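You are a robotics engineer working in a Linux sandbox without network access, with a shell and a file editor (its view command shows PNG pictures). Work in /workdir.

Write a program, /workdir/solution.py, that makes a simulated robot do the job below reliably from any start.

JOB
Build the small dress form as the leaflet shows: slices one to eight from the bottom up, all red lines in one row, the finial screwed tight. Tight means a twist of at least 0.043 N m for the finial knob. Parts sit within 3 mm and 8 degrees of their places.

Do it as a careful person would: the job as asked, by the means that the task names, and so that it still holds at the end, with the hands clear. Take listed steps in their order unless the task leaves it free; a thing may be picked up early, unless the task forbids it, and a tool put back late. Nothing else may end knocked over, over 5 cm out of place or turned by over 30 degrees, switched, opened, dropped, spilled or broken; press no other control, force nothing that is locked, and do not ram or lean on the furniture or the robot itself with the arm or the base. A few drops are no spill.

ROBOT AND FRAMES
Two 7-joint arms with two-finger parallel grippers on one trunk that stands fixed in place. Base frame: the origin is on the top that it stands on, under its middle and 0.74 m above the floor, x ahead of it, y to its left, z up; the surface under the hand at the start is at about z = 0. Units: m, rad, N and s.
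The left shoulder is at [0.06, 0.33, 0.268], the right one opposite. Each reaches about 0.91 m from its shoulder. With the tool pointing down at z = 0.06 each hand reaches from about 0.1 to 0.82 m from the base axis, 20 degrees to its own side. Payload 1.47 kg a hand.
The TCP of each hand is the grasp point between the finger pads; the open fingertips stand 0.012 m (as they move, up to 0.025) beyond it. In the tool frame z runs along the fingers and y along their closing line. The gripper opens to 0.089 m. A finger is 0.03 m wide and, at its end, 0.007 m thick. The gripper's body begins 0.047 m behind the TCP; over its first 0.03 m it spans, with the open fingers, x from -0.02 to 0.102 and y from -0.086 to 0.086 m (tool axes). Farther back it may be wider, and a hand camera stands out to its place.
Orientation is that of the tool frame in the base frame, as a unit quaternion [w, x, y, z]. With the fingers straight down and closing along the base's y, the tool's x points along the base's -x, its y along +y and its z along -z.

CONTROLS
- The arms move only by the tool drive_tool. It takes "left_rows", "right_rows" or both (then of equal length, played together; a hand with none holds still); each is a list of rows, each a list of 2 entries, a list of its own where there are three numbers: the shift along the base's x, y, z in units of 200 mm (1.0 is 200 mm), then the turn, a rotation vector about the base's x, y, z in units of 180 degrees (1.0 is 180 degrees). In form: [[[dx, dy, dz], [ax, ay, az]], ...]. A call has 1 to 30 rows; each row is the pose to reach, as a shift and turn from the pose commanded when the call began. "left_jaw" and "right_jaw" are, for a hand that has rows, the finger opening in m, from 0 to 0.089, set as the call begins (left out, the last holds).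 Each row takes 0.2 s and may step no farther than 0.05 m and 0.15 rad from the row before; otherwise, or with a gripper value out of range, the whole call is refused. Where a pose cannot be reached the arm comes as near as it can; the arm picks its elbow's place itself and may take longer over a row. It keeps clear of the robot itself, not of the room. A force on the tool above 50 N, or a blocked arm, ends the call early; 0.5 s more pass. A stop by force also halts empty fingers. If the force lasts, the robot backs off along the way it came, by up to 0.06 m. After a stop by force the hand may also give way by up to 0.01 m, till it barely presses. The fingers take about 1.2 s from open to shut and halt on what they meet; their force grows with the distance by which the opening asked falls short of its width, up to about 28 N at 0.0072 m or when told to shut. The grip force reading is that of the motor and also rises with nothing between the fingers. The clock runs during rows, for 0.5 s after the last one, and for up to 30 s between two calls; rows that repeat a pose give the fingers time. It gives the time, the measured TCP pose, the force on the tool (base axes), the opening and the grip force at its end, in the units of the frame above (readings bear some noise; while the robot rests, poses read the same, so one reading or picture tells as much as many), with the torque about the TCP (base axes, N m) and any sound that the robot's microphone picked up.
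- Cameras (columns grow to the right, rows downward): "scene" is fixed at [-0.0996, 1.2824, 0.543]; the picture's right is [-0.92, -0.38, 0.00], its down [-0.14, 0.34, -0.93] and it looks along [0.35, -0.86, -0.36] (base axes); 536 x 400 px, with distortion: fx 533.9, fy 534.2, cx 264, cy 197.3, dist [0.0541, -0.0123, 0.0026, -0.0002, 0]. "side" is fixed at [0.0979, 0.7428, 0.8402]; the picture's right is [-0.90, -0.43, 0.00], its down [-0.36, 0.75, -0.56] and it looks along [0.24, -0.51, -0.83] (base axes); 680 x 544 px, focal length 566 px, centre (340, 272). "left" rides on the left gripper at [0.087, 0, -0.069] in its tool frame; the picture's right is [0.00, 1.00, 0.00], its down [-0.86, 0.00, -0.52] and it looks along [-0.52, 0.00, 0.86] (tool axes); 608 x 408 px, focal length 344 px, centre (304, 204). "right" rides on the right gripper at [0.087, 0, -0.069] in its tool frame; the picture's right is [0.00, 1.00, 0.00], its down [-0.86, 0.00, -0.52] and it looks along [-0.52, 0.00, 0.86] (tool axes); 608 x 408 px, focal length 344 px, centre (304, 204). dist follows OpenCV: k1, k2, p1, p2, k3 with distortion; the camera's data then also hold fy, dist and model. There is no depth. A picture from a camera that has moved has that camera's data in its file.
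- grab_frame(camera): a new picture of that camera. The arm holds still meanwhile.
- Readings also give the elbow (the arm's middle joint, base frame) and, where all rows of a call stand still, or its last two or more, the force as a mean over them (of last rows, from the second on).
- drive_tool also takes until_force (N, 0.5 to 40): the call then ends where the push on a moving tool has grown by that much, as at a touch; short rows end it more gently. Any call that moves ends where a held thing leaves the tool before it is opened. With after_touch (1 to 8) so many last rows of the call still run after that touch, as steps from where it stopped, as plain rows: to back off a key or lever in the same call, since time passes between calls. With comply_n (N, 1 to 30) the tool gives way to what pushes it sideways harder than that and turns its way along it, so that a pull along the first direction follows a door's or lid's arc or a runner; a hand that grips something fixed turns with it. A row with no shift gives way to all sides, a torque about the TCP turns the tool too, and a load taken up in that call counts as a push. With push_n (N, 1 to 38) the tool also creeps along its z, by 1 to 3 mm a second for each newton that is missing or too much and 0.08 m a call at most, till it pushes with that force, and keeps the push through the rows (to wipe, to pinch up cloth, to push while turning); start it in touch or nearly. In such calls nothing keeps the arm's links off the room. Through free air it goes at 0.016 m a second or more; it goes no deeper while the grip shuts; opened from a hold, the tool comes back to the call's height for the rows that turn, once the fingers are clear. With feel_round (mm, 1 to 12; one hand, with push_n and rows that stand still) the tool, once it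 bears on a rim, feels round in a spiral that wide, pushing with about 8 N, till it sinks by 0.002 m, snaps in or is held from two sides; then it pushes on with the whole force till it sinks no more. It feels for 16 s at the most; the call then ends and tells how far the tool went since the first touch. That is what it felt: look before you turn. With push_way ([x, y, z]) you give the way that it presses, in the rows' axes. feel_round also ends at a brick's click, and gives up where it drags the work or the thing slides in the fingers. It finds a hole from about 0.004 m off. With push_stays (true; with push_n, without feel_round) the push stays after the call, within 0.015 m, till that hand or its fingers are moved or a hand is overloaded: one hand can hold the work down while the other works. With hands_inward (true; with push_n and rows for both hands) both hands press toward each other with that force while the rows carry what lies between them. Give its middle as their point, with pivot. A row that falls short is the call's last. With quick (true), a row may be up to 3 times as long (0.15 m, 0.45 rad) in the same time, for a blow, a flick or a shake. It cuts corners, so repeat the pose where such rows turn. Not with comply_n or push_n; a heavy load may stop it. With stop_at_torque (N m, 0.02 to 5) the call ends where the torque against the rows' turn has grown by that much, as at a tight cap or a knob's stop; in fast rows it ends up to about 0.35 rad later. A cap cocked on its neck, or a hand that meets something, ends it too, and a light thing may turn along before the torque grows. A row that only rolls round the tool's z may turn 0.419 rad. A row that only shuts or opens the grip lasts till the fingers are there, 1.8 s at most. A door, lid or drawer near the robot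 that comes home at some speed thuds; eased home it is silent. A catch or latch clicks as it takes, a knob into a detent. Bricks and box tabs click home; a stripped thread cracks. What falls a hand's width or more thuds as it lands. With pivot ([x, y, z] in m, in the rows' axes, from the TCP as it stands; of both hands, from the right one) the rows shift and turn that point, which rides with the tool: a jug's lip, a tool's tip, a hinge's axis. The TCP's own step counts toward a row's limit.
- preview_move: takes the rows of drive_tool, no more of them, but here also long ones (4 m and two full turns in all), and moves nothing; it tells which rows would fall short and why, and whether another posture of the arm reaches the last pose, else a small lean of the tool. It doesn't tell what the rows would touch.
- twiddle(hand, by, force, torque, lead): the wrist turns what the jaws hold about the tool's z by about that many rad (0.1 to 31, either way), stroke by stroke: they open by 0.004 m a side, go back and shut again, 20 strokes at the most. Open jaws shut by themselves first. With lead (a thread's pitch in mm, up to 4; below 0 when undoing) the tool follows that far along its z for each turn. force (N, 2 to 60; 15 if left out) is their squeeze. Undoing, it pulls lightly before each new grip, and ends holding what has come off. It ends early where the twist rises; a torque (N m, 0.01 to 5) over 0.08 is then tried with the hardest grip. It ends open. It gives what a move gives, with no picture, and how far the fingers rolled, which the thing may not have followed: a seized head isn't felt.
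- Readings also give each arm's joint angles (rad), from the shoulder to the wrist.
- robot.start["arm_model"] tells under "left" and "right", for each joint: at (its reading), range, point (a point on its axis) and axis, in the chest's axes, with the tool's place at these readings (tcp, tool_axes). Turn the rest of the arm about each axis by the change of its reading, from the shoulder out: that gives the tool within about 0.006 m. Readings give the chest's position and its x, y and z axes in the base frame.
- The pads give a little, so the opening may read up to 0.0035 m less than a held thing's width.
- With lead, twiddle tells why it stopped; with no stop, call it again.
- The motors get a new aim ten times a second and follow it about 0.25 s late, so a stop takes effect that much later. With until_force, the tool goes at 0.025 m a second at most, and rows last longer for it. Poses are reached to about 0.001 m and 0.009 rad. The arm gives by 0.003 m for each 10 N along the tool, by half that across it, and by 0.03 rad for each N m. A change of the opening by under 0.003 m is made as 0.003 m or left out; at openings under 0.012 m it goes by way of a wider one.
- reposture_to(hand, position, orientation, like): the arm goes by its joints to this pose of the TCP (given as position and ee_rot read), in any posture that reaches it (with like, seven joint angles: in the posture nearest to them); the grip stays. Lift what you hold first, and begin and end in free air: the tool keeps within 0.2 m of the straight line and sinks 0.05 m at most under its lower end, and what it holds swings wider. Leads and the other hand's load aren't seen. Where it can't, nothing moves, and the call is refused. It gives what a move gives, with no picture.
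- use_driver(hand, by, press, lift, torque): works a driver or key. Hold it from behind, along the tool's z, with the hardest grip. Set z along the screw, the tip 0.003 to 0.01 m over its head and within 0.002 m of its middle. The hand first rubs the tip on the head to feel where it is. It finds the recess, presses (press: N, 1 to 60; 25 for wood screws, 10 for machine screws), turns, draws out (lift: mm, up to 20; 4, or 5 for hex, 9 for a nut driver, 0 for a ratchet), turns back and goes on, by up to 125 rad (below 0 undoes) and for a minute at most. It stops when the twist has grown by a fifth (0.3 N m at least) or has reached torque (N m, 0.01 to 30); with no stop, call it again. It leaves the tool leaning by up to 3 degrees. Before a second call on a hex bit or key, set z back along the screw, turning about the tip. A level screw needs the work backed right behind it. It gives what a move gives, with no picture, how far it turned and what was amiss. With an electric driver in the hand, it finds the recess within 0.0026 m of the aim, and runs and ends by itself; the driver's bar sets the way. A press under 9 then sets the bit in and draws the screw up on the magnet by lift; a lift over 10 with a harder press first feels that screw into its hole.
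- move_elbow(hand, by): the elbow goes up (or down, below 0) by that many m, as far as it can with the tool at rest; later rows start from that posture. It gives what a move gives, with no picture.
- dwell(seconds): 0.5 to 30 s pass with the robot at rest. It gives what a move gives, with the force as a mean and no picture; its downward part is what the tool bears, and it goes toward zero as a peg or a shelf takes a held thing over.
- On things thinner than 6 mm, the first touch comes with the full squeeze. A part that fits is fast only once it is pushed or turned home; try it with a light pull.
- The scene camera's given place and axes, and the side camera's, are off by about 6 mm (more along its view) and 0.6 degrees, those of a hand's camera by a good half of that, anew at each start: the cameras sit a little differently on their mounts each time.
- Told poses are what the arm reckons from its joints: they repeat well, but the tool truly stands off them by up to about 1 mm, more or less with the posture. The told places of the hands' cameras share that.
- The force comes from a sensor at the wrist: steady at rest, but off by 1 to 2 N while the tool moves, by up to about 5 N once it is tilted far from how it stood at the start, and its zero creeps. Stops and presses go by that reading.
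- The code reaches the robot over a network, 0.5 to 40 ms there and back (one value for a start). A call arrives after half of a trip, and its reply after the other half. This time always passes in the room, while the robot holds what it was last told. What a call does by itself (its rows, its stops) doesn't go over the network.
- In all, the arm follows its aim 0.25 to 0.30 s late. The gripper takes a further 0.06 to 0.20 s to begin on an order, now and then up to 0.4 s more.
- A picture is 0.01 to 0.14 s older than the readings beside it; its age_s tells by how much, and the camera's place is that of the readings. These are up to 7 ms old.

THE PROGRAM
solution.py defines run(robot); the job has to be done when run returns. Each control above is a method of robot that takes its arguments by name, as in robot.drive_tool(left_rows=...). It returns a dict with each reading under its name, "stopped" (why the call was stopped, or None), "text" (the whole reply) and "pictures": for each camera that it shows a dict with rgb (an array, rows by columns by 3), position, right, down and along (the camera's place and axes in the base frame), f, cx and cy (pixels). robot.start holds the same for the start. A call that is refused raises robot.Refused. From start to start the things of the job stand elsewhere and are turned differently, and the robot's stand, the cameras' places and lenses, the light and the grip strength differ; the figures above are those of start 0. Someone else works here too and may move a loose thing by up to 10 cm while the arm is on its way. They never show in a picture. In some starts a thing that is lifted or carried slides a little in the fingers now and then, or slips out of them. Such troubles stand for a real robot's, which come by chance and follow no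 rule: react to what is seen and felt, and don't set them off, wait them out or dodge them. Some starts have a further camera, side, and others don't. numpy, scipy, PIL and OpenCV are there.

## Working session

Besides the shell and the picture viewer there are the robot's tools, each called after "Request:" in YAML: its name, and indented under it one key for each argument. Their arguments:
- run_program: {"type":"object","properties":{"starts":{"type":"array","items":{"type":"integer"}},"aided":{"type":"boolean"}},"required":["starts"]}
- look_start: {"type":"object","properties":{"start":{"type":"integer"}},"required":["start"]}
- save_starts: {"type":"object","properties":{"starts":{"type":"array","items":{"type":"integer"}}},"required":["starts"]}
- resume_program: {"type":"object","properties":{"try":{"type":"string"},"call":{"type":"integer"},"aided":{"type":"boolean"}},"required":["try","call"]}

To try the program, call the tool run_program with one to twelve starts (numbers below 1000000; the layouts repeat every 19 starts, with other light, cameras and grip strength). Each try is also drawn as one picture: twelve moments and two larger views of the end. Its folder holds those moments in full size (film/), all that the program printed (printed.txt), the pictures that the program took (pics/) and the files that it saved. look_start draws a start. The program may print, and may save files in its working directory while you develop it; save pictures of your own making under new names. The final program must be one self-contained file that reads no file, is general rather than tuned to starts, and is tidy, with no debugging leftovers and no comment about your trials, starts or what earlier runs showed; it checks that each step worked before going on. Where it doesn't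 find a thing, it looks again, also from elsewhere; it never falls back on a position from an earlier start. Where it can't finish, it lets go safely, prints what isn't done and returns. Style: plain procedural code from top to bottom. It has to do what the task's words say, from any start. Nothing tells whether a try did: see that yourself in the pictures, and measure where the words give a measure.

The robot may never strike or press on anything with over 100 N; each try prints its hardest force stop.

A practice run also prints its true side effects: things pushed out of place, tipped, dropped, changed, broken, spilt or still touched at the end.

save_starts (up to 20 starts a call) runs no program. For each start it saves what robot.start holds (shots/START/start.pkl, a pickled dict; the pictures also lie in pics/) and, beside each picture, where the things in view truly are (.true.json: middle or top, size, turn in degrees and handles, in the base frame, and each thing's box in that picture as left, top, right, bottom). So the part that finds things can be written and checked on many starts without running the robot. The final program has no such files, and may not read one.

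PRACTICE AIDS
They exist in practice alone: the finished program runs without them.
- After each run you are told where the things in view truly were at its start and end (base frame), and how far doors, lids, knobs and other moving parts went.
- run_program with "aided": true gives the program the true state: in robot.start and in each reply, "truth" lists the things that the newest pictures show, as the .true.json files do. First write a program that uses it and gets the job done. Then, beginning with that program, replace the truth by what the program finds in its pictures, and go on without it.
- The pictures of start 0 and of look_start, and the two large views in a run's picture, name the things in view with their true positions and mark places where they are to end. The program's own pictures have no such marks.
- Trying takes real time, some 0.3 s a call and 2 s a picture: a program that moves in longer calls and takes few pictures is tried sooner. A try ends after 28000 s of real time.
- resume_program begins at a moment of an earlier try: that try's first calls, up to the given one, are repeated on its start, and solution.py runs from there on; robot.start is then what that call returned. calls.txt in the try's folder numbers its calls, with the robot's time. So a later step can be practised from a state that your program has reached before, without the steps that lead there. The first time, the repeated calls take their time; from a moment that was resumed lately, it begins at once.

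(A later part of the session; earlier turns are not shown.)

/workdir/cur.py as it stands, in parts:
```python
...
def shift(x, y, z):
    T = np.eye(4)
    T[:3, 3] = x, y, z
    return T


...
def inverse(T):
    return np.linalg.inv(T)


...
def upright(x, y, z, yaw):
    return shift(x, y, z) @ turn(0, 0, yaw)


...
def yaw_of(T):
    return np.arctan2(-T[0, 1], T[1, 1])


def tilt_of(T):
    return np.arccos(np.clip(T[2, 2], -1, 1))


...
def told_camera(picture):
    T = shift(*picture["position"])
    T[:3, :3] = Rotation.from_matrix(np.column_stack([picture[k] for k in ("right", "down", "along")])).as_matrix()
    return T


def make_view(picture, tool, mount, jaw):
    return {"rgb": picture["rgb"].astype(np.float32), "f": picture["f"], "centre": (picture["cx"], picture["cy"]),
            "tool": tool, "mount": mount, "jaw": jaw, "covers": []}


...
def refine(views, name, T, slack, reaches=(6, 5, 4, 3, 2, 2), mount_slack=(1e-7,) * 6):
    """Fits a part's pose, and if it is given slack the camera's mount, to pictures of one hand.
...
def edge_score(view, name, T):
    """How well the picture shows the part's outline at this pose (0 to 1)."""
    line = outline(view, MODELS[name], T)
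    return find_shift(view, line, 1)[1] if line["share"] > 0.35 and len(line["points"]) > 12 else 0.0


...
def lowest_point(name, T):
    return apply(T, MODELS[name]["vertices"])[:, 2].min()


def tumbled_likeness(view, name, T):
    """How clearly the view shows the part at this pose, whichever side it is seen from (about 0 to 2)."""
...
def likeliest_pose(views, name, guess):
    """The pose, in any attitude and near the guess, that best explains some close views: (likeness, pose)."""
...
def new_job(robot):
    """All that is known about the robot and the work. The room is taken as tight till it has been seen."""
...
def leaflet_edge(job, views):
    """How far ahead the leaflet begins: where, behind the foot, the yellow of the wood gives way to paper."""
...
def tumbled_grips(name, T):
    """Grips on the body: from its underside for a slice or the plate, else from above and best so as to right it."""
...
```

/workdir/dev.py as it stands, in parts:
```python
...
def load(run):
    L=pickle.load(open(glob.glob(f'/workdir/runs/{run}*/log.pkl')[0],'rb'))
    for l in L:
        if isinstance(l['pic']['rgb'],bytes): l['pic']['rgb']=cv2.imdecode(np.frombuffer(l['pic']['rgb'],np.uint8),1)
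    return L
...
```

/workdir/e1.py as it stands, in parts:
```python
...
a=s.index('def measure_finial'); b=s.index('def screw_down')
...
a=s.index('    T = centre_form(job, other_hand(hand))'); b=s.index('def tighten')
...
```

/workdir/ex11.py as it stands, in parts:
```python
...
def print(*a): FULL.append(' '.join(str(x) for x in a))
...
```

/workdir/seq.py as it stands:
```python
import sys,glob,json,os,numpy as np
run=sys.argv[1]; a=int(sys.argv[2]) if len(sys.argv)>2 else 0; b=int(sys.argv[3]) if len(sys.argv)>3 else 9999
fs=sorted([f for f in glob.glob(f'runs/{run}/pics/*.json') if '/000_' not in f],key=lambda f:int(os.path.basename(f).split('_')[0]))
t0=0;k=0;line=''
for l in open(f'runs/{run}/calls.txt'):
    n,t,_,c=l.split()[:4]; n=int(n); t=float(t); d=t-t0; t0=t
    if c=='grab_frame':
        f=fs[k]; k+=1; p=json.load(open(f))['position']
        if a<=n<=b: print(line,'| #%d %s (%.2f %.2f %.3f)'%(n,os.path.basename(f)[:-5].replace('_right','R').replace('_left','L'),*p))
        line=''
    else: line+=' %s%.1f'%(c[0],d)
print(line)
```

View /workdir/runs/068_start209/film.png

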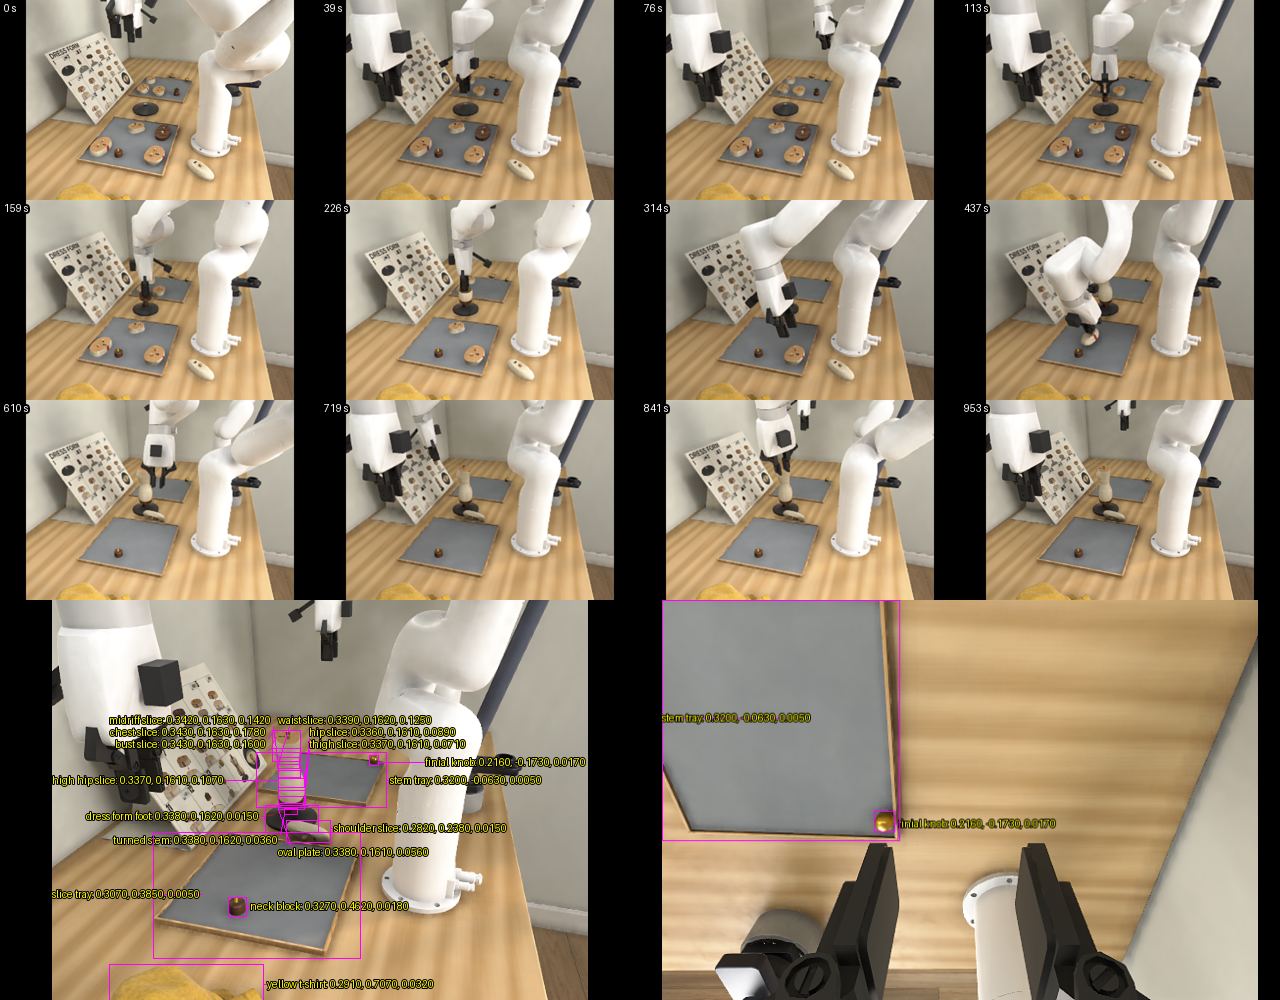

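```bash
cd /workdir && python3 seq.py 068_start209 330 649 | cut -c1-130 | awk '{printf "%s\n",$0}' | head -150; python3 seq.py 068_start206 0 40 | cut -c1-130
```

```text
 d1.4 d0.9 | #331 371R (0.25 0.15 0.291)
 d4.0 d0.7 | #334 374R (0.25 0.15 0.278)
 d1.3 d1.1 d1.6 | #338 379R (0.25 0.15 0.337)
 r3.5 r1.6 | #341 382L (0.39 0.51 0.301)
 d1.4 r2.2 | #344 385L (0.09 0.45 0.210)
 d2.1 | #346 387L (0.11 0.44 0.175)
 d1.8 d1.3 d1.7 r2.6 d2.3 d3.1 d1.1 d1.4 | #355 397L (0.32 0.36 0.207)
 d0.8 r1.0 r3.1 | #359 401L (0.41 0.38 0.185)
 d2.0 | #361 403L (0.41 0.38 0.150)
 d2.0 d1.4 d1.3 r2.6 r1.6 d1.0 d1.1 d0.8 r1.1 | #371 414L (0.33 0.16 0.383)
 r1.3 | #373 416L (0.22 0.16 0.344)
 r2.0 | #375 418L (0.28 0.06 0.344)
 r7.4 r1.0 | #378 421L (0.48 0.04 0.260)
 d2.7 r1.6 r1.6 | #382 425L (0.49 0.31 0.213)
 r1.5 | #384 427L (0.54 0.21 0.173)
 r1.8 r0.9 | #387 430L (0.42 0.21 0.173)
 r8.2 r1.5 | #390 434L (0.42 0.53 0.311)
 d0.8 r3.4 | #393 437L (0.29 0.31 0.101)
 d2.3 | #395 439L (0.32 0.31 0.071)
 d1.7 d1.4 d1.3 r2.0 r1.8 r1.7 d2.3 d3.5 d1.1 d1.5 | #406 452L (0.42 0.42 0.202)
 d0.8 r1.1 | #409 455L (0.45 0.44 0.186)
 d2.1 | #411 457L (0.45 0.44 0.148)
 d1.8 d1.4 d1.3 r2.2 r1.1 | #417 463L (0.39 0.18 0.348)
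 d1.4 | #419 465L (0.42 0.19 0.320)
 d1.2 d0.9 d1.2 d0.7 r1.3 | #425 471L (0.35 0.16 0.383)
 r1.4 | #427 473L (0.44 0.22 0.344)
 r1.8 | #429 475L (0.34 0.28 0.345)
 r7.5 r0.9 | #432 479L (0.39 0.07 0.281)
 r3.4 r0.9 | #435 482L (0.51 0.16 0.270)
 r4.5 r2.1 r1.3 | #439 486L (0.31 0.19 0.264)
 d2.7 r2.5 | #442 489L (0.29 0.24 0.206)
 r1.9 r1.5 | #445 492L (0.22 0.35 0.226)
 r2.3 | #447 494L (0.36 0.38 0.202)
 r5.1 r1.9 | #450 498L (0.32 0.26 0.278)
 r3.8 | #452 500L (0.21 0.22 0.267)
 d2.8 r1.4 | #455 503L (0.28 0.22 0.208)
 r1.2 r1.2 | #458 506L (0.15 0.23 0.225)
 r1.7 r3.6 | #461 509L (0.35 0.35 0.225)
 r6.7 r2.1 | #464 512L (0.30 0.22 0.282)
 r3.2 | #466 514L (0.26 0.17 0.230)
 d2.7 r1.9 | #469 518L (0.28 0.22 0.207)
 r1.3 r1.1 | #472 521L (0.15 0.23 0.225)
 r1.7 r3.7 | #475 524L (0.35 0.35 0.225)
 r6.8 r2.4 r1.1 | #479 528L (0.27 0.15 0.275)
 d2.6 r2.2 | #482 531L (0.29 0.24 0.208)
 r1.9 r1.5 | #485 534L (0.22 0.35 0.226)
 r2.2 | #487 536L (0.36 0.37 0.204)
 r5.1 r2.5 | #490 540L (0.35 0.30 0.283)
 r3.5 r1.2 r1.3 | #494 544L (0.19 0.10 0.283)
 r3.3 r1.4 r1.1 | #498 548L (0.34 0.23 0.280)
 r3.7 r2.4 | #501 551L (0.16 0.11 0.281)
 r3.9 r2.0 r1.7 r1.9 | #506 556R (0.24 0.34 0.279)
 r2.8 | #508 558R (0.21 0.30 0.274)
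 r3.2 r1.6 | #511 562R (0.14 0.12 0.293)
 r3.3 r2.7 | #514 565R (0.33 0.38 0.274)
 r4.4 r2.1 | #517 568R (0.25 -0.08 0.291)
 r3.8 r1.4 | #520 571R (0.24 0.08 0.289)
 r3.2 | #522 573R (0.43 -0.01 0.290)
 r4.7 | #524 575R (0.28 -0.20 0.290)
 r4.3 | #526 577R (0.08 -0.02 0.264)
 r3.9 r1.7 | #529 581R (0.60 0.10 0.243)
 r3.9 r1.4 | #532 584R (0.19 0.14 0.287)
 r4.7 r1.7 | #535 587R (0.13 -0.06 0.247)
 r5.7 r5.1 r1.9 | #539 591R (0.46 -0.22 0.294)
 r4.0 | #541 593R (0.10 0.03 0.283)
 r4.7 r2.7 | #544 596L (0.33 0.41 0.274)
 r3.1 | #546 599L (0.27 0.41 0.254)
 r3.9 | #548 601L (0.51 0.37 0.263)
 r3.6 | #550 603L (0.25 0.19 0.280)
 d2.9 r1.2 | #553 606L (0.28 0.22 0.209)
 r1.3 r1.2 | #556 609L (0.15 0.23 0.227)
 r1.7 r3.6 | #559 612L (0.35 0.35 0.227)
 r6.9 r2.5 | #562 615L (0.25 0.16 0.278)
 d3.3 r2.1 r1.7 | #566 619L (0.28 0.22 0.208)
 r1.1 r3.9 | #569 623L (0.35 0.35 0.226)
 r1.3 r2.6 | #572 626L (0.17 0.30 0.226)
 r8.3 r1.9 | #575 629L (0.34 0.25 0.281)
 r3.4 | #577 631L (0.23 0.16 0.239)
 d2.8 r1.5 | #580 634L (0.28 0.22 0.209)
 r1.4 r1.1 | #583 637L (0.15 0.23 0.226)
 r1.7 r3.7 | #586 640L (0.35 0.35 0.226)
 r7.2 r1.8 | #589 643L (0.35 0.26 0.280)
 r3.7 r2.6 r2.0 | #593 648L (0.18 0.04 0.247)
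 d3.3 r2.6 r2.6 r1.4 | #598 653L (0.28 0.22 0.207)
 r1.2 r1.2 | #601 656L (0.15 0.23 0.225)
 r1.7 r3.6 | #604 659L (0.35 0.35 0.225)
 r7.1 r2.2 | #607 662L (0.28 0.23 0.272)
 r4.1 | #609 664L (0.30 0.39 0.243)
 r3.3 r1.0 | #612 667L (0.24 0.27 0.249)
 r5.0 | #614 670L (0.20 -0.02 0.256)
 r3.8 r2.5 r2.1 r1.1 | #619 675R (0.27 0.15 0.292)
 r4.1 r1.6 d0.7 r2.2 | #624 680L (0.28 0.22 0.209)
 r1.1 r3.9 | #627 683L (0.35 0.35 0.228)
 r4.3 r1.3 | #630 686L (0.15 0.23 0.227)
 r7.3 r1.8 | #633 689L (0.29 0.23 0.281)
 r4.1 r1.2 | #636 692L (0.18 0.04 0.239)
 d3.1 r1.7 r2.2 r1.8 | #641 698L (0.28 0.22 0.209)
 r1.3 r1.2 | #644 701L (0.15 0.23 0.226)
 r1.7 r3.6 | #647 704L (0.35 0.35 0.227)
 r6.9
 d1.8 d1.8 r2.2 r1.9 r1.4 | #6 007R (0.25 0.05 0.379)
 r3.3 r3.1 | #9 011L (0.23 0.22 0.179)
 r2.0 | #11 014L (0.26 0.15 0.159)
 r1.9 | #13 016L (0.33 0.14 0.279)
 r1.8 | #15 018L (0.38 0.17 0.149)
 r1.6 | #17 021L (0.40 0.21 0.179)
 r2.9 r1.4 r2.3 | #21 026R (0.15 0.17 0.364)
 r2.4 r3.7 | #24 030L (0.18 0.21 0.179)
 r2.0 | #26 032L (0.21 0.14 0.159)
 r1.9 | #28 034L (0.27 0.12 0.279)
 r1.7 | #30 037L (0.33 0.16 0.149)
 r1.6 | #32 039L (0.35 0.20 0.179)
 r1.8 | #34 041L (0.33 0.26 0.279)
 r1.7 | #36 044L (0.27 0.30 0.158)
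 r1.5 | #38 046L (0.21 0.28 0.239)
 r2.5
```

```bash
cd /workdir && sed -n '/^def whereabouts/,/^def find_form/p' src/h_survey.py; cat src/g_tumbled.py
```

```text
def whereabouts(job):
    """The likeliest pose of each loose part that has been seen, and the view of it. No two share a place."""
    found = {}
    for _, name, T, view in sorted(job["sightings"], key=lambda sighting: -sighting[0]):
        if name not in found and all(np.linalg.norm((T - other)[:2, 3]) > 0.018 for other, _ in found.values()):
            found[name] = T, view
    return found


def forget(job, name):
    job["sightings"] = [sighting for sighting in job["sightings"] if sighting[1] != name]


def remember(job, name, T, view):
    """Notes a part's pose as surer than all earlier sightings."""
    forget(job, name)
    job["sightings"].append((2.0 + job["now"]["time"], name, T, view))


def note_parts(job, view):
    job["sightings"] += recognise(view, loose_parts(job), 0.003, lambda places: on_open_table(job, places))


def survey(job):
    """Looks over the table till all loose parts have been seen."""
    for view in views_round(job, None):
        note_parts(job, view)
        if set(loose_parts(job)) <= set(whereabouts(job)):
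            break


def close_views(job, place):
    """Up to three views of a place from close by and from different sides, the steepest first."""
    tools = np.array([pointing_down(*place, yaw, lean) @ shift(-0.02, 0, -back) for yaw, lean, back
                      in product(np.arange(12) * np.pi / 6, (0.3, 0, -0.3, -0.45), (0.11, 0.17, 0.24))])
    views = []
    for hand in hands_near(job, place[1]):
        if len(views) < 2:
            park(job, other_hand(hand))
            set_jaw(job, hand, 0.02)
            Q, gaps = postures(job, hand, tools[:, None])
            eyes = (tools @ job["mount"][hand])[:, :3, 3] - place
            merit = unit(eyes)[:, 2] - 3 * np.linalg.norm(eyes, axis=1) - 0.01 * np.abs(Q - joints(job, hand)).max(1)
            for k in np.argsort(-merit):
                novel = all(unit(eyes[k]) @ unit(camera_of(view)[:3, 3] - place) < 0.84 for view in views)
                if len(views) < 3 and novel and gaps[k] > 0.005 \
                        and spots_shown(job, hand, tools[k], place[None], 0.3)[0] and travel(job, hand, tools[k], Q[k]):
                    views.append(look(job, hand))
    return views


def examine(job, name, guess):
    """Looks closely where a part seems to be, and notes it if it is there, whichever way up. True if it is."""
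    views = close_views(job, middle_of(name, guess))
    if len(views) < 2:
        return False
    score, T = likeliest_pose(views, name, guess)
    seated = sits_right(job, name, T) and min(edge_score(view, name, T) for view in views) > 0.42
    if not (is_convincing(name, score) or seated) or is_taken(job, name, T):
        return False
    remember(job, name, settled(name, T), views[0])
    return True


def is_taken(job, name, T):
    """Whether another part is known to be where this one would be."""
    others = [middle_of(other, pose) for other, (pose, _) in whereabouts(job).items() if other != name]
    others += [middle_of(other, seat_of(job, other)) for other in ORDER[:ORDER.index(job["top"]) + 1]]
    return cdist([middle_of(name, T)], others).min() < 0.011


def find_part(job, name, last):
    """Looks for a part that is missing: round its last place, all over the table and on the form. True if found."""
    seat, examined = seat_of(job, name), []
    if last is not None and np.linalg.norm((last - seat)[:2, 3]) < 0.06 and examine(job, name, seat):
        return True
    for view in views_round(job, last):
        note_parts(job, view)
        guesses = [T for other, (T, _) in whereabouts(job).items() if other == name]
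        guesses += [T for score, T in tumbled_guesses([view], name, 0.003, anywhere(job)) if is_convincing(name, score)]
        forget(job, name)
        for T in guesses:
            place = middle_of(name, T)
            if not is_taken(job, name, T) and sum(np.linalg.norm(place - other) < 0.02 for other in examined) < 2:
                examined.append(place)
                if examine(job, name, T):
                    return True
    return examine(job, name, seat)


def find_form(job):


# ---------------------------------------------------------------- recognising a part that has tumbled

def attitudes(step, spins):
    """Rotations that point a part's z every way, about step apart, each spun round z in so many ways."""
    rank, spin = np.mgrid[:int(4 * np.pi / step ** 2), :spins].reshape(2, -1)
    slope, bearing = np.arccos(1 - 2 * rank / rank.max()), 2.4 * rank
    return Rotation.from_euler("ZYZ", np.column_stack([bearing, slope, 2 * np.pi * spin / spins - bearing])).as_matrix()


def resting_poses(view, name, anchor, places, floor, turns):
    """The part in each attitude on the floor, with its anchor where the view shows each of the places."""
    eye = camera_of(view)[:3, 3]
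    rays = np.reshape(places, (-1, 1, 3)) - eye
    height = floor - (turns[:, 2] @ (MODELS[name]["vertices"] - anchor).T).min(1)
    poses = np.tile(np.eye(4), (len(rays), len(turns), 1, 1))
    poses[..., :3, :3] = turns
    poses[..., :3, 3] = eye + rays * (height[:, None] - eye[2]) / rays[..., 2:] - turns @ anchor
    return poses.reshape(-1, 4, 4)


def face_guesses(view, name, floor, allowed):
    """For each spot that may belong to a face of a slice or the plate, the poses that best explain it."""
    eye, turns, guesses = camera_of(view)[:3, 3], attitudes(0.25, 36), []
    for side, mark in zip((1, -1), MODELS[name]["faces"]):
        places, matches = dark_spots(view, 0, 0.005, floor + 0.02, -np.sign(mark["colour"][0])), []
        for place in places[allowed(places)][:24]:
            facing = turns[side * turns[:, :, 2] @ unit(eye - place) > 0.55]
            near = place + np.mgrid[-1:2, -1:2, :1].reshape(3, -1).T * 0.0013
            poses = resting_poses(view, name, mark["anchor"], near, floor + 0.003, facing)
            scores = mark_score(view, mark, poses).reshape(len(near), -1)
            best = np.argsort(-scores.max(0))[:60]
            matches.append((scores.max(), poses[scores.argmax(0)[best] * len(facing) + best]))
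        guesses += [poses for score, poses in sorted(matches, key=lambda match: -match[0])[:3] if score > 0.6]
    return guesses


def blob_guesses(view, name, floor, allowed):
    """For each patch that has the colour of a small round part, that part in all attitudes."""
    places, anchor = dark_spots(view, 2, 0.013, floor + 0.012), MODELS[name]["rise"] / 2 * UP
    disc = MODELS[name]["body"] * [0.6, 0.6, 0]
    return [resting_poses(view, name, anchor, place, floor, attitudes(0.28, 1)) for place in places[allowed(places)][:8]
            if is_material(name, np.log(np.median(pixels(view["rgb"], project(view, place + disc)), 0) + 8))]


def lowest_point(name, T):
    return apply(T, MODELS[name]["vertices"])[:, 2].min()


def tumbled_likeness(view, name, T):
    """How clearly the view shows the part at this pose, whichever side it is seen from (about 0 to 2)."""
    sight = unit(apply(inverse(T), camera_of(view)[:3, 3]))[2]
    face = MODELS[name]["faces"][int(sight < 0)]
    mark = mark_score(view, face, T[None])[0] if face and abs(sight) > 0.4 else 0.6
    if name in LINED:
        return edge_score(view, name, T) + mark
    return edge_score(view, name, T) + max(figure(view, name, T) + (mark - 0.6) / 3, mark - 0.4)    # a face may shine


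def is_convincing(name, score):
    return score > (1.25 if name in LINED else 1.02)


def fit_freely(views, name, T):
    """Fits a part in any attitude to the views, from near T: (likeness, pose)."""
    fits, slack = [], [0.008, 0.008, 0.008, 0.2, 0.2, 0.2 if MODELS[name]["period"] else 1e-5]
    for spin in (0, 0.52, 1.05) if name == "stem" else (0,):
        fit, _ = refine(views, name, T @ turn(0, 0, spin), slack, (8, 7, 6, 5, 4, 3, 2, 2))
        score = np.mean([tumbled_likeness(view, name, fit) for view in views])
        fits.append((score if lowest_point(name, fit) > -0.003 else 0.0, fit))
    return best_of(fits)


def tumbled_guesses(views, name, floor, allowed):
    """For each place at which the first view seems to show the part, the best (likeness, pose) over all views."""
    guesses = []
    for poses in (face_guesses if name in LINED else blob_guesses)(views[0], name, floor, allowed):
        found = [[best_shift(view, name, T, 0.004 if name in LINED else 0.01) for view in views] for T in poses]
        scores = np.array([np.mean([score for score, _ in shifted]) for shifted in found])
        starts, most = [], 8 if MODELS[name]["period"] else 40
        for k in np.argsort(-scores)[:np.sum(scores > max(0.25, 0.7 * scores.max()))]:
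            if len(starts) < most and all(np.linalg.norm(rotvec(inverse(T) @ poses[k])) > 0.45 for T in starts):
                starts.append(np.mean([T for _, T in found[k]], 0))
        guesses += [best_of([fit_freely(views, name, T) for T in starts])] if starts else []
    return sorted(guesses, key=lambda guess: -guess[0])


def likeliest_pose(views, name, guess):
    """The pose, in any attitude and near the guess, that best explains some close views: (likeness, pose)."""
    place, height = middle_of(name, guess), max(lowest_point(name, guess), 0.0)
    fits = [fit_freely(views, name, search(views[0], name, guess, 0.006))]
    floors = [height, 0.002] if height > 0.004 else [height]    # a guess from one view may float
    for k, floor in product(range(len(views)), floors):
        fits += tumbled_guesses(views[k:] + views[:k], name, floor,
                                lambda places: np.hypot(*(places - place)[:, :2].T) < 0.035)
    score, T = best_of(fits)
    if name == "finial" and is_convincing(name, score):    # it is so round that every attitude has to be tried
        middle = MODELS[name]["rise"] / 2 * UP
        poses = resting_poses(views[0], name, middle, apply(T, middle), 0.0, attitudes(0.3, 1))
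        fits += [fit_freely(views, name, shift(*apply(T - pose, middle)) @ pose) for pose in poses]
    return best_of(fits)


def is_tumbled(name, T):
    return tilt_of(T) > (1.9 if name in LINED else 0.6)


def settled(name, T):
    """A measured pose made exact: flat if the part stands on the table or a tray, with y level if it has rolled."""
    x, y, _ = apply(T, MODELS[name]["rise"] * UP)
    floor = TRAY * (T[2, 3] > TRAY / 2)
    if tilt_of(T) < (0.04 if name in LINED else 0.4 if name == "finial" else 0.17):
        return upright(x, y, floor if abs(T[2, 3] - floor) < 0.004 else T[2, 3], yaw_of(T))
    return T @ turn(0, 0, np.arctan2(-T[2, 1], -T[2, 0])) if is_tumbled(name, T) and name not in LINED else T
```

```bash
cd /workdir && cp solution.py cur.py && cat > t51.py <<'E'
import pickle,json,glob,cv2,numpy as np,sys
from cur import *
RUN='runs/068_start209'
def P(n):
    f=glob.glob(f'{RUN}/pics/{n}_*.png')[0]; p=json.load(open(f[:-4]+'.json')); p['rgb']=cv2.imread(f)[...,::-1]; return p,f.split('_')[-1][:-4]
if __name__=='__main__':
    ims=[P(n)[0]['rgb'][...,::-1].copy() for n in ['465','489','492','494','503','506']]
    cv2.imwrite('v/a.png',np.vstack([np.hstack(ims[:3]),np.hstack(ims[3:])]))
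E
python3 t51.py; cat src/i_setup.py; ls runs/068_start209/pics | head -30 | tr '\n' ' '
```

```text
# ---------------------------------------------------------------- getting ready

def new_job(robot):
    """All that is known about the robot and the work. The room is taken as tight till it has been seen."""
    job = {"robot": robot, "now": dict(robot.start), "chance": np.random.default_rng(0),
           "arm": {hand: build_arm(robot.start, hand) for hand in HANDS},
           "shut": dict.fromkeys(HANDS, False), "form": None, "top": "foot",
           "sightings": [], "tried grips": [], "tried ways": []}
    arm, pictures = job["arm"]["right"], robot.start["pictures"]
    reached = np.min(ball_centres(arm, joints(job, "right"))[0, :, 1] - arm["balls"][:, 3])
    job["room"] = {"leaflet": 0.42, "middle": min(0.225, reached + WALL - 0.01)}
    job["told mount"] = {hand: inverse(tool_pose(job, hand)) @ told_camera(pictures[hand]) for hand in HANDS}
    job["mount"] = dict(job["told mount"])
    job["lens"] = {hand: make_view(pictures[hand], None, None, 0) for hand in HANDS}
    return job


def leaflet_edge(job, views):
    """How far ahead the leaflet begins: where, behind the foot, the yellow of the wood gives way to paper."""
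    room = job["room"]
    points = np.moveaxis(np.mgrid[room["leaflet"] - 0.05:0.62:0.005, -0.08:0.081:0.01, :1], 0, -1)[:, :, 0]
    points[..., 1] += room["middle"]
    yellow = []
    for view in views:
        places = project(view, points)
        seen = in_sight(view, places.reshape(-1, 2)).reshape(places.shape[:2])
        yellow.append(np.ma.array(np.log(pixels(view["rgb"], places) + 8) @ [1, 0, -1], mask=~seen))
    yellow = np.ma.hstack(yellow)
    profile = np.ma.median(yellow, axis=1).filled(0.0) * (yellow.count(1) >= 8)
    drop = np.convolve(profile, [-0.25] * 4 + [0.25] * 4, "valid")
    first = np.argmax(drop > 0.6 * drop.max())
    return points[4 + first + drop[first:first + 5].argmax(), 0, 0] - 0.012 if drop.max() > 0.2 else room["leaflet"]


def calibrate(job, hand):
    """Views the foot from all round to learn how the hand's camera truly sits. False if the foot didn't stay."""
    x, y, _ = job["form"][:3, 3]
    vantages = [(0.9, 0.08), (1.7, 0.2), (2.5, 0.07), (3.0, 0.1), (-2.5, 0.2), (-1.7, 0.08), (-0.9, 0.16), (0, 0.1)]
    tools = np.array([pointing_down(x, y, 0.01, yaw, lean) @ shift(0, 0, -back)
                      for yaw, back in vantages for lean in (0, 0.35, -0.3)])
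    Q, gaps = postures(job, hand, tools[:, None], "table")
    chosen = np.argmax(gaps.reshape(-1, 3) > 0.012, axis=1) + 3 * np.arange(len(vantages))
    views = []
    for k in chosen[np.argsort(-Q[chosen, 6] * np.sign(joints(job, hand)[6]))]:
        if gaps[k] > 0.012 and travel(job, hand, tools[k], Q[k]):
            views.append(look(job, hand))
            if edge_score(views[-1], "foot", measure(views[-1:], "foot", job["form"], 0.025, 0.02)) < 0.35:
                return False
    if len(views) < 4:
        return False
    T, mount = refine(views, "foot", job["form"], [0.01, 0.01, 0.0005, 0.002, 0.002, 0.1],
                      (25, 10, 9, 9, 7, 6, 5, 4, 3, 2, 2), [0.005] * 3 + [0.01] * 3)
    views = [{**view, "mount": mount} for view in views]
    if min(edge_score(view, "foot", T) for view in views) < 0.45:
        return False
    job["mount"][hand], job["form"] = mount, upright(T[0, 3], T[1, 3], 0, yaw_of(T))
    job["room"]["leaflet"] = leaflet_edge(job, views)
    return True


def get_ready(job):
    """Finds the foot, calibrates both hand cameras on it and surveys the parts. True if building can begin."""
    for hand in HANDS:
        set_jaw(job, hand, 0.02)
    if not find_form(job):
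        return False
    x, y, _ = job["form"][:3, 3]
    job["room"] = {"leaflet": max(job["room"]["leaflet"] - 0.01, x + 0.12), "middle": y}
    for hand in HANDS:
        for attempt in range(5):
            park(job, other_hand(hand))
            if calibrate(job, hand):
                break
            if attempt == 4 or not find_form(job):
                return False
    survey(job)
    return True
000_left.json 000_left.png 000_right.json 000_right.png 000_scene.json 000_scene.png 000_side.json 000_side.png 007_right.json 007_right.png 011_left.json 011_left.png 013_left.json 013_left.png 016_left.json 016_left.png 018_left.json 018_left.png 020_left.json 020_left.png 023_left.json 023_left.png 025_left.json 025_left.png 027_left.json 027_left.png 031_right.json 031_right.png 033_right.json 033_right.png 
```

View /workdir/v/a.png

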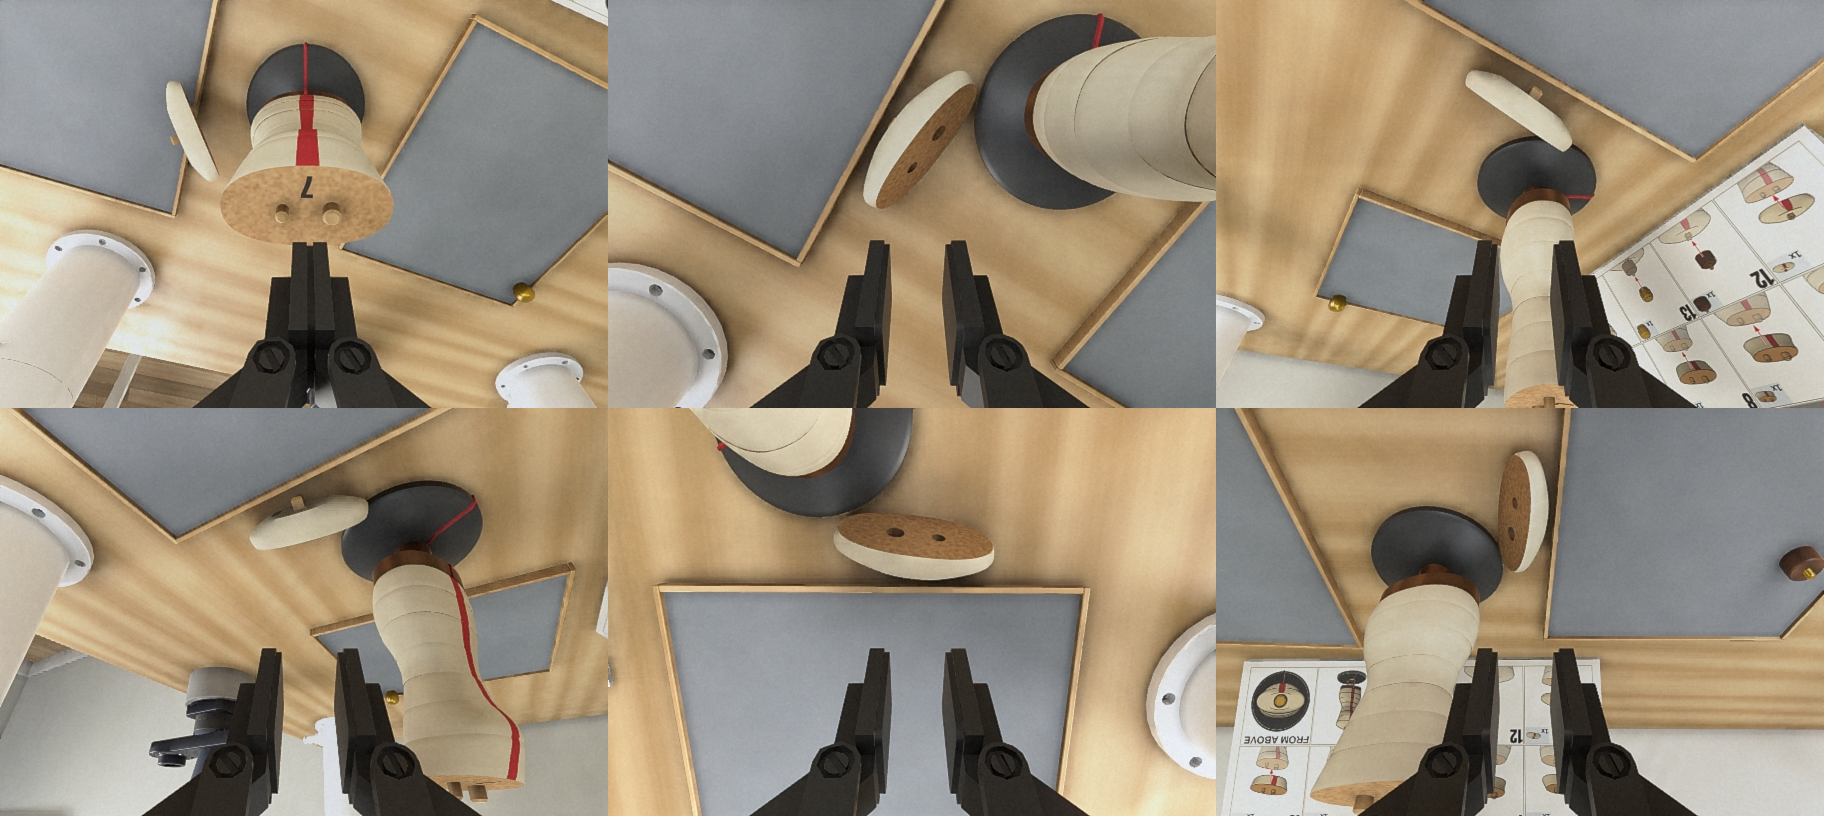

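Request:
save_starts:
  starts: [209]

```text
shots/209: start.pkl, pics/000_scene.true.json, pics/000_right.true.json, pics/000_left.true.json, pics/000_side.true.json
```

```bash
cd /workdir && cat > t52.py <<'E'
from t51 import *
class R: pass
r=R(); r.start=pickle.load(open('shots/209/start.pkl','rb'))
job=new_job(r)
def V(n,jaw=0.02):
    p,hand=P(n); return make_view(p,told_camera(p)@inverse(job['told mount'][hand]),job['mount'][hand],jaw)
import os
names=sorted(os.path.basename(f)[:-4] for f in glob.glob(RUN+'/pics/0*.png'))
for hand,ns in (('left',[n[:3] for n in names if n.endswith('left')][1:9]),('right',[n[:3] for n in names if n.endswith('right')][2:10])):
    vs=[V(n) for n in ns]
    T,m=refine(vs,'foot',upright(0.338,0.162,0,np.radians(110)),[0.01,0.01,0.0005,0.002,0.002,0.1],(25,10,9,9,7,6,5,4,3,2,2),[0.005]*3+[0.01]*3)
    job['mount'][hand]=m; job['form']=upright(T[0,3],T[1,3],0,yaw_of(T)); print(ns,T[:3,3],[round(edge_score({**v,'mount':m},'foot',T),2) for v in vs])
    job['room']['middle']=0.162; job['room']['leaflet']=0.458; job['room']['leaflet']=leaflet_edge(job,[{**v,'mount':m} for v in vs])
job['top']='slice 7'; print(job['room'])
name='slice 8'
for ns in (['489','492','494'],['503','506','509']):
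    vs=[V(n) for n in ns]
    s,T=likeliest_pose(vs,name,shift(0.282,0.238,0.0)@shift(0,0,0.003)); print(s,T[:3,3],np.degrees(tilt_of(T)),len(tumbled_grips(name,T)),[round(tumbled_likeness(v,name,T),2) for v in vs],lowest_point(name,T))
pickle.dump({k:v for k,v in job.items() if k in('arm','room','form','top','told mount','mount')},open('st209.pkl','wb'))
pickle.dump((T,vs,dict(job['now'])),open('t209.pkl','wb'))
E
time python3 t52.py; grep -n "is_tumbled" src/[a-y]*.py | cut -c1-170
```

```text
['011', '013', '016', '018', '020', '023', '025', '027'] [ 3.37988515e-01  1.61975144e-01 -6.24653993e-05] [np.float32(0.78), np.float32(0.75), np.float32(0.76), np.float32(0.73), np.float32(0.75), np.float32(0.78), np.float32(0.74), np.float32(0.78)]
['031', '033', '036', '038', '040', '043', '045', '049'] [3.38148187e-01 1.62135048e-01 3.72201258e-05] [np.float32(0.76), np.float32(0.73), np.float32(0.74), np.float32(0.77), np.float32(0.73), np.float32(0.77), np.float32(0.76), np.float32(0.72)]
{'leaflet': np.float64(0.47600000000000003), 'middle': 0.162}
0.9905160045611253 [0.28021703 0.22754213 0.02891153] 135.8851292640548 0 [np.float64(0.91), np.float32(0.93), np.float32(1.14)] 0.004913446582223622
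1.5003497830490538 [0.28039785 0.22602435 0.02133963] 116.59422330132537 0 [np.float64(1.66), np.float64(1.51), np.float32(1.33)] -0.001051939821062376
src/g_tumbled.py:105:def is_tumbled(name, T):
src/g_tumbled.py:115:    return T @ turn(0, 0, np.arctan2(-T[2, 1], -T[2, 0])) if is_tumbled(name, T) and name not in LINED else T
src/j_grasp.py:105:    grips = tumbled_grips(name, T) if is_tumbled(name, T) else upright_grips(name, leans)
src/j_grasp.py:116:    if is_tumbled(name, T) or not MODELS[name]["period"]:
src/j_grasp.py:127:    kinds = [(LEANS, False)] if is_tumbled(name, T) else [((0,), True), ((0,), False), (LEANS, False)]
src/j_grasp.py:175:        if not glide(job, hand, T @ G, 0.005, until_force=6) and is_tumbled(name, T):    # a finger is on a tray's rim
src/j_grasp.py:179:        if np.linalg.norm((T @ G - tool_pose(job, hand))[:3, 3]) < (0.0115 if is_tumbled(name, T) else 0.0025):
src/k_build.py:144:    upturned = name in LINED and is_tumbled(name, T)
real	0m8.562s
user	0m11.376s
sys	0m0.455s
```

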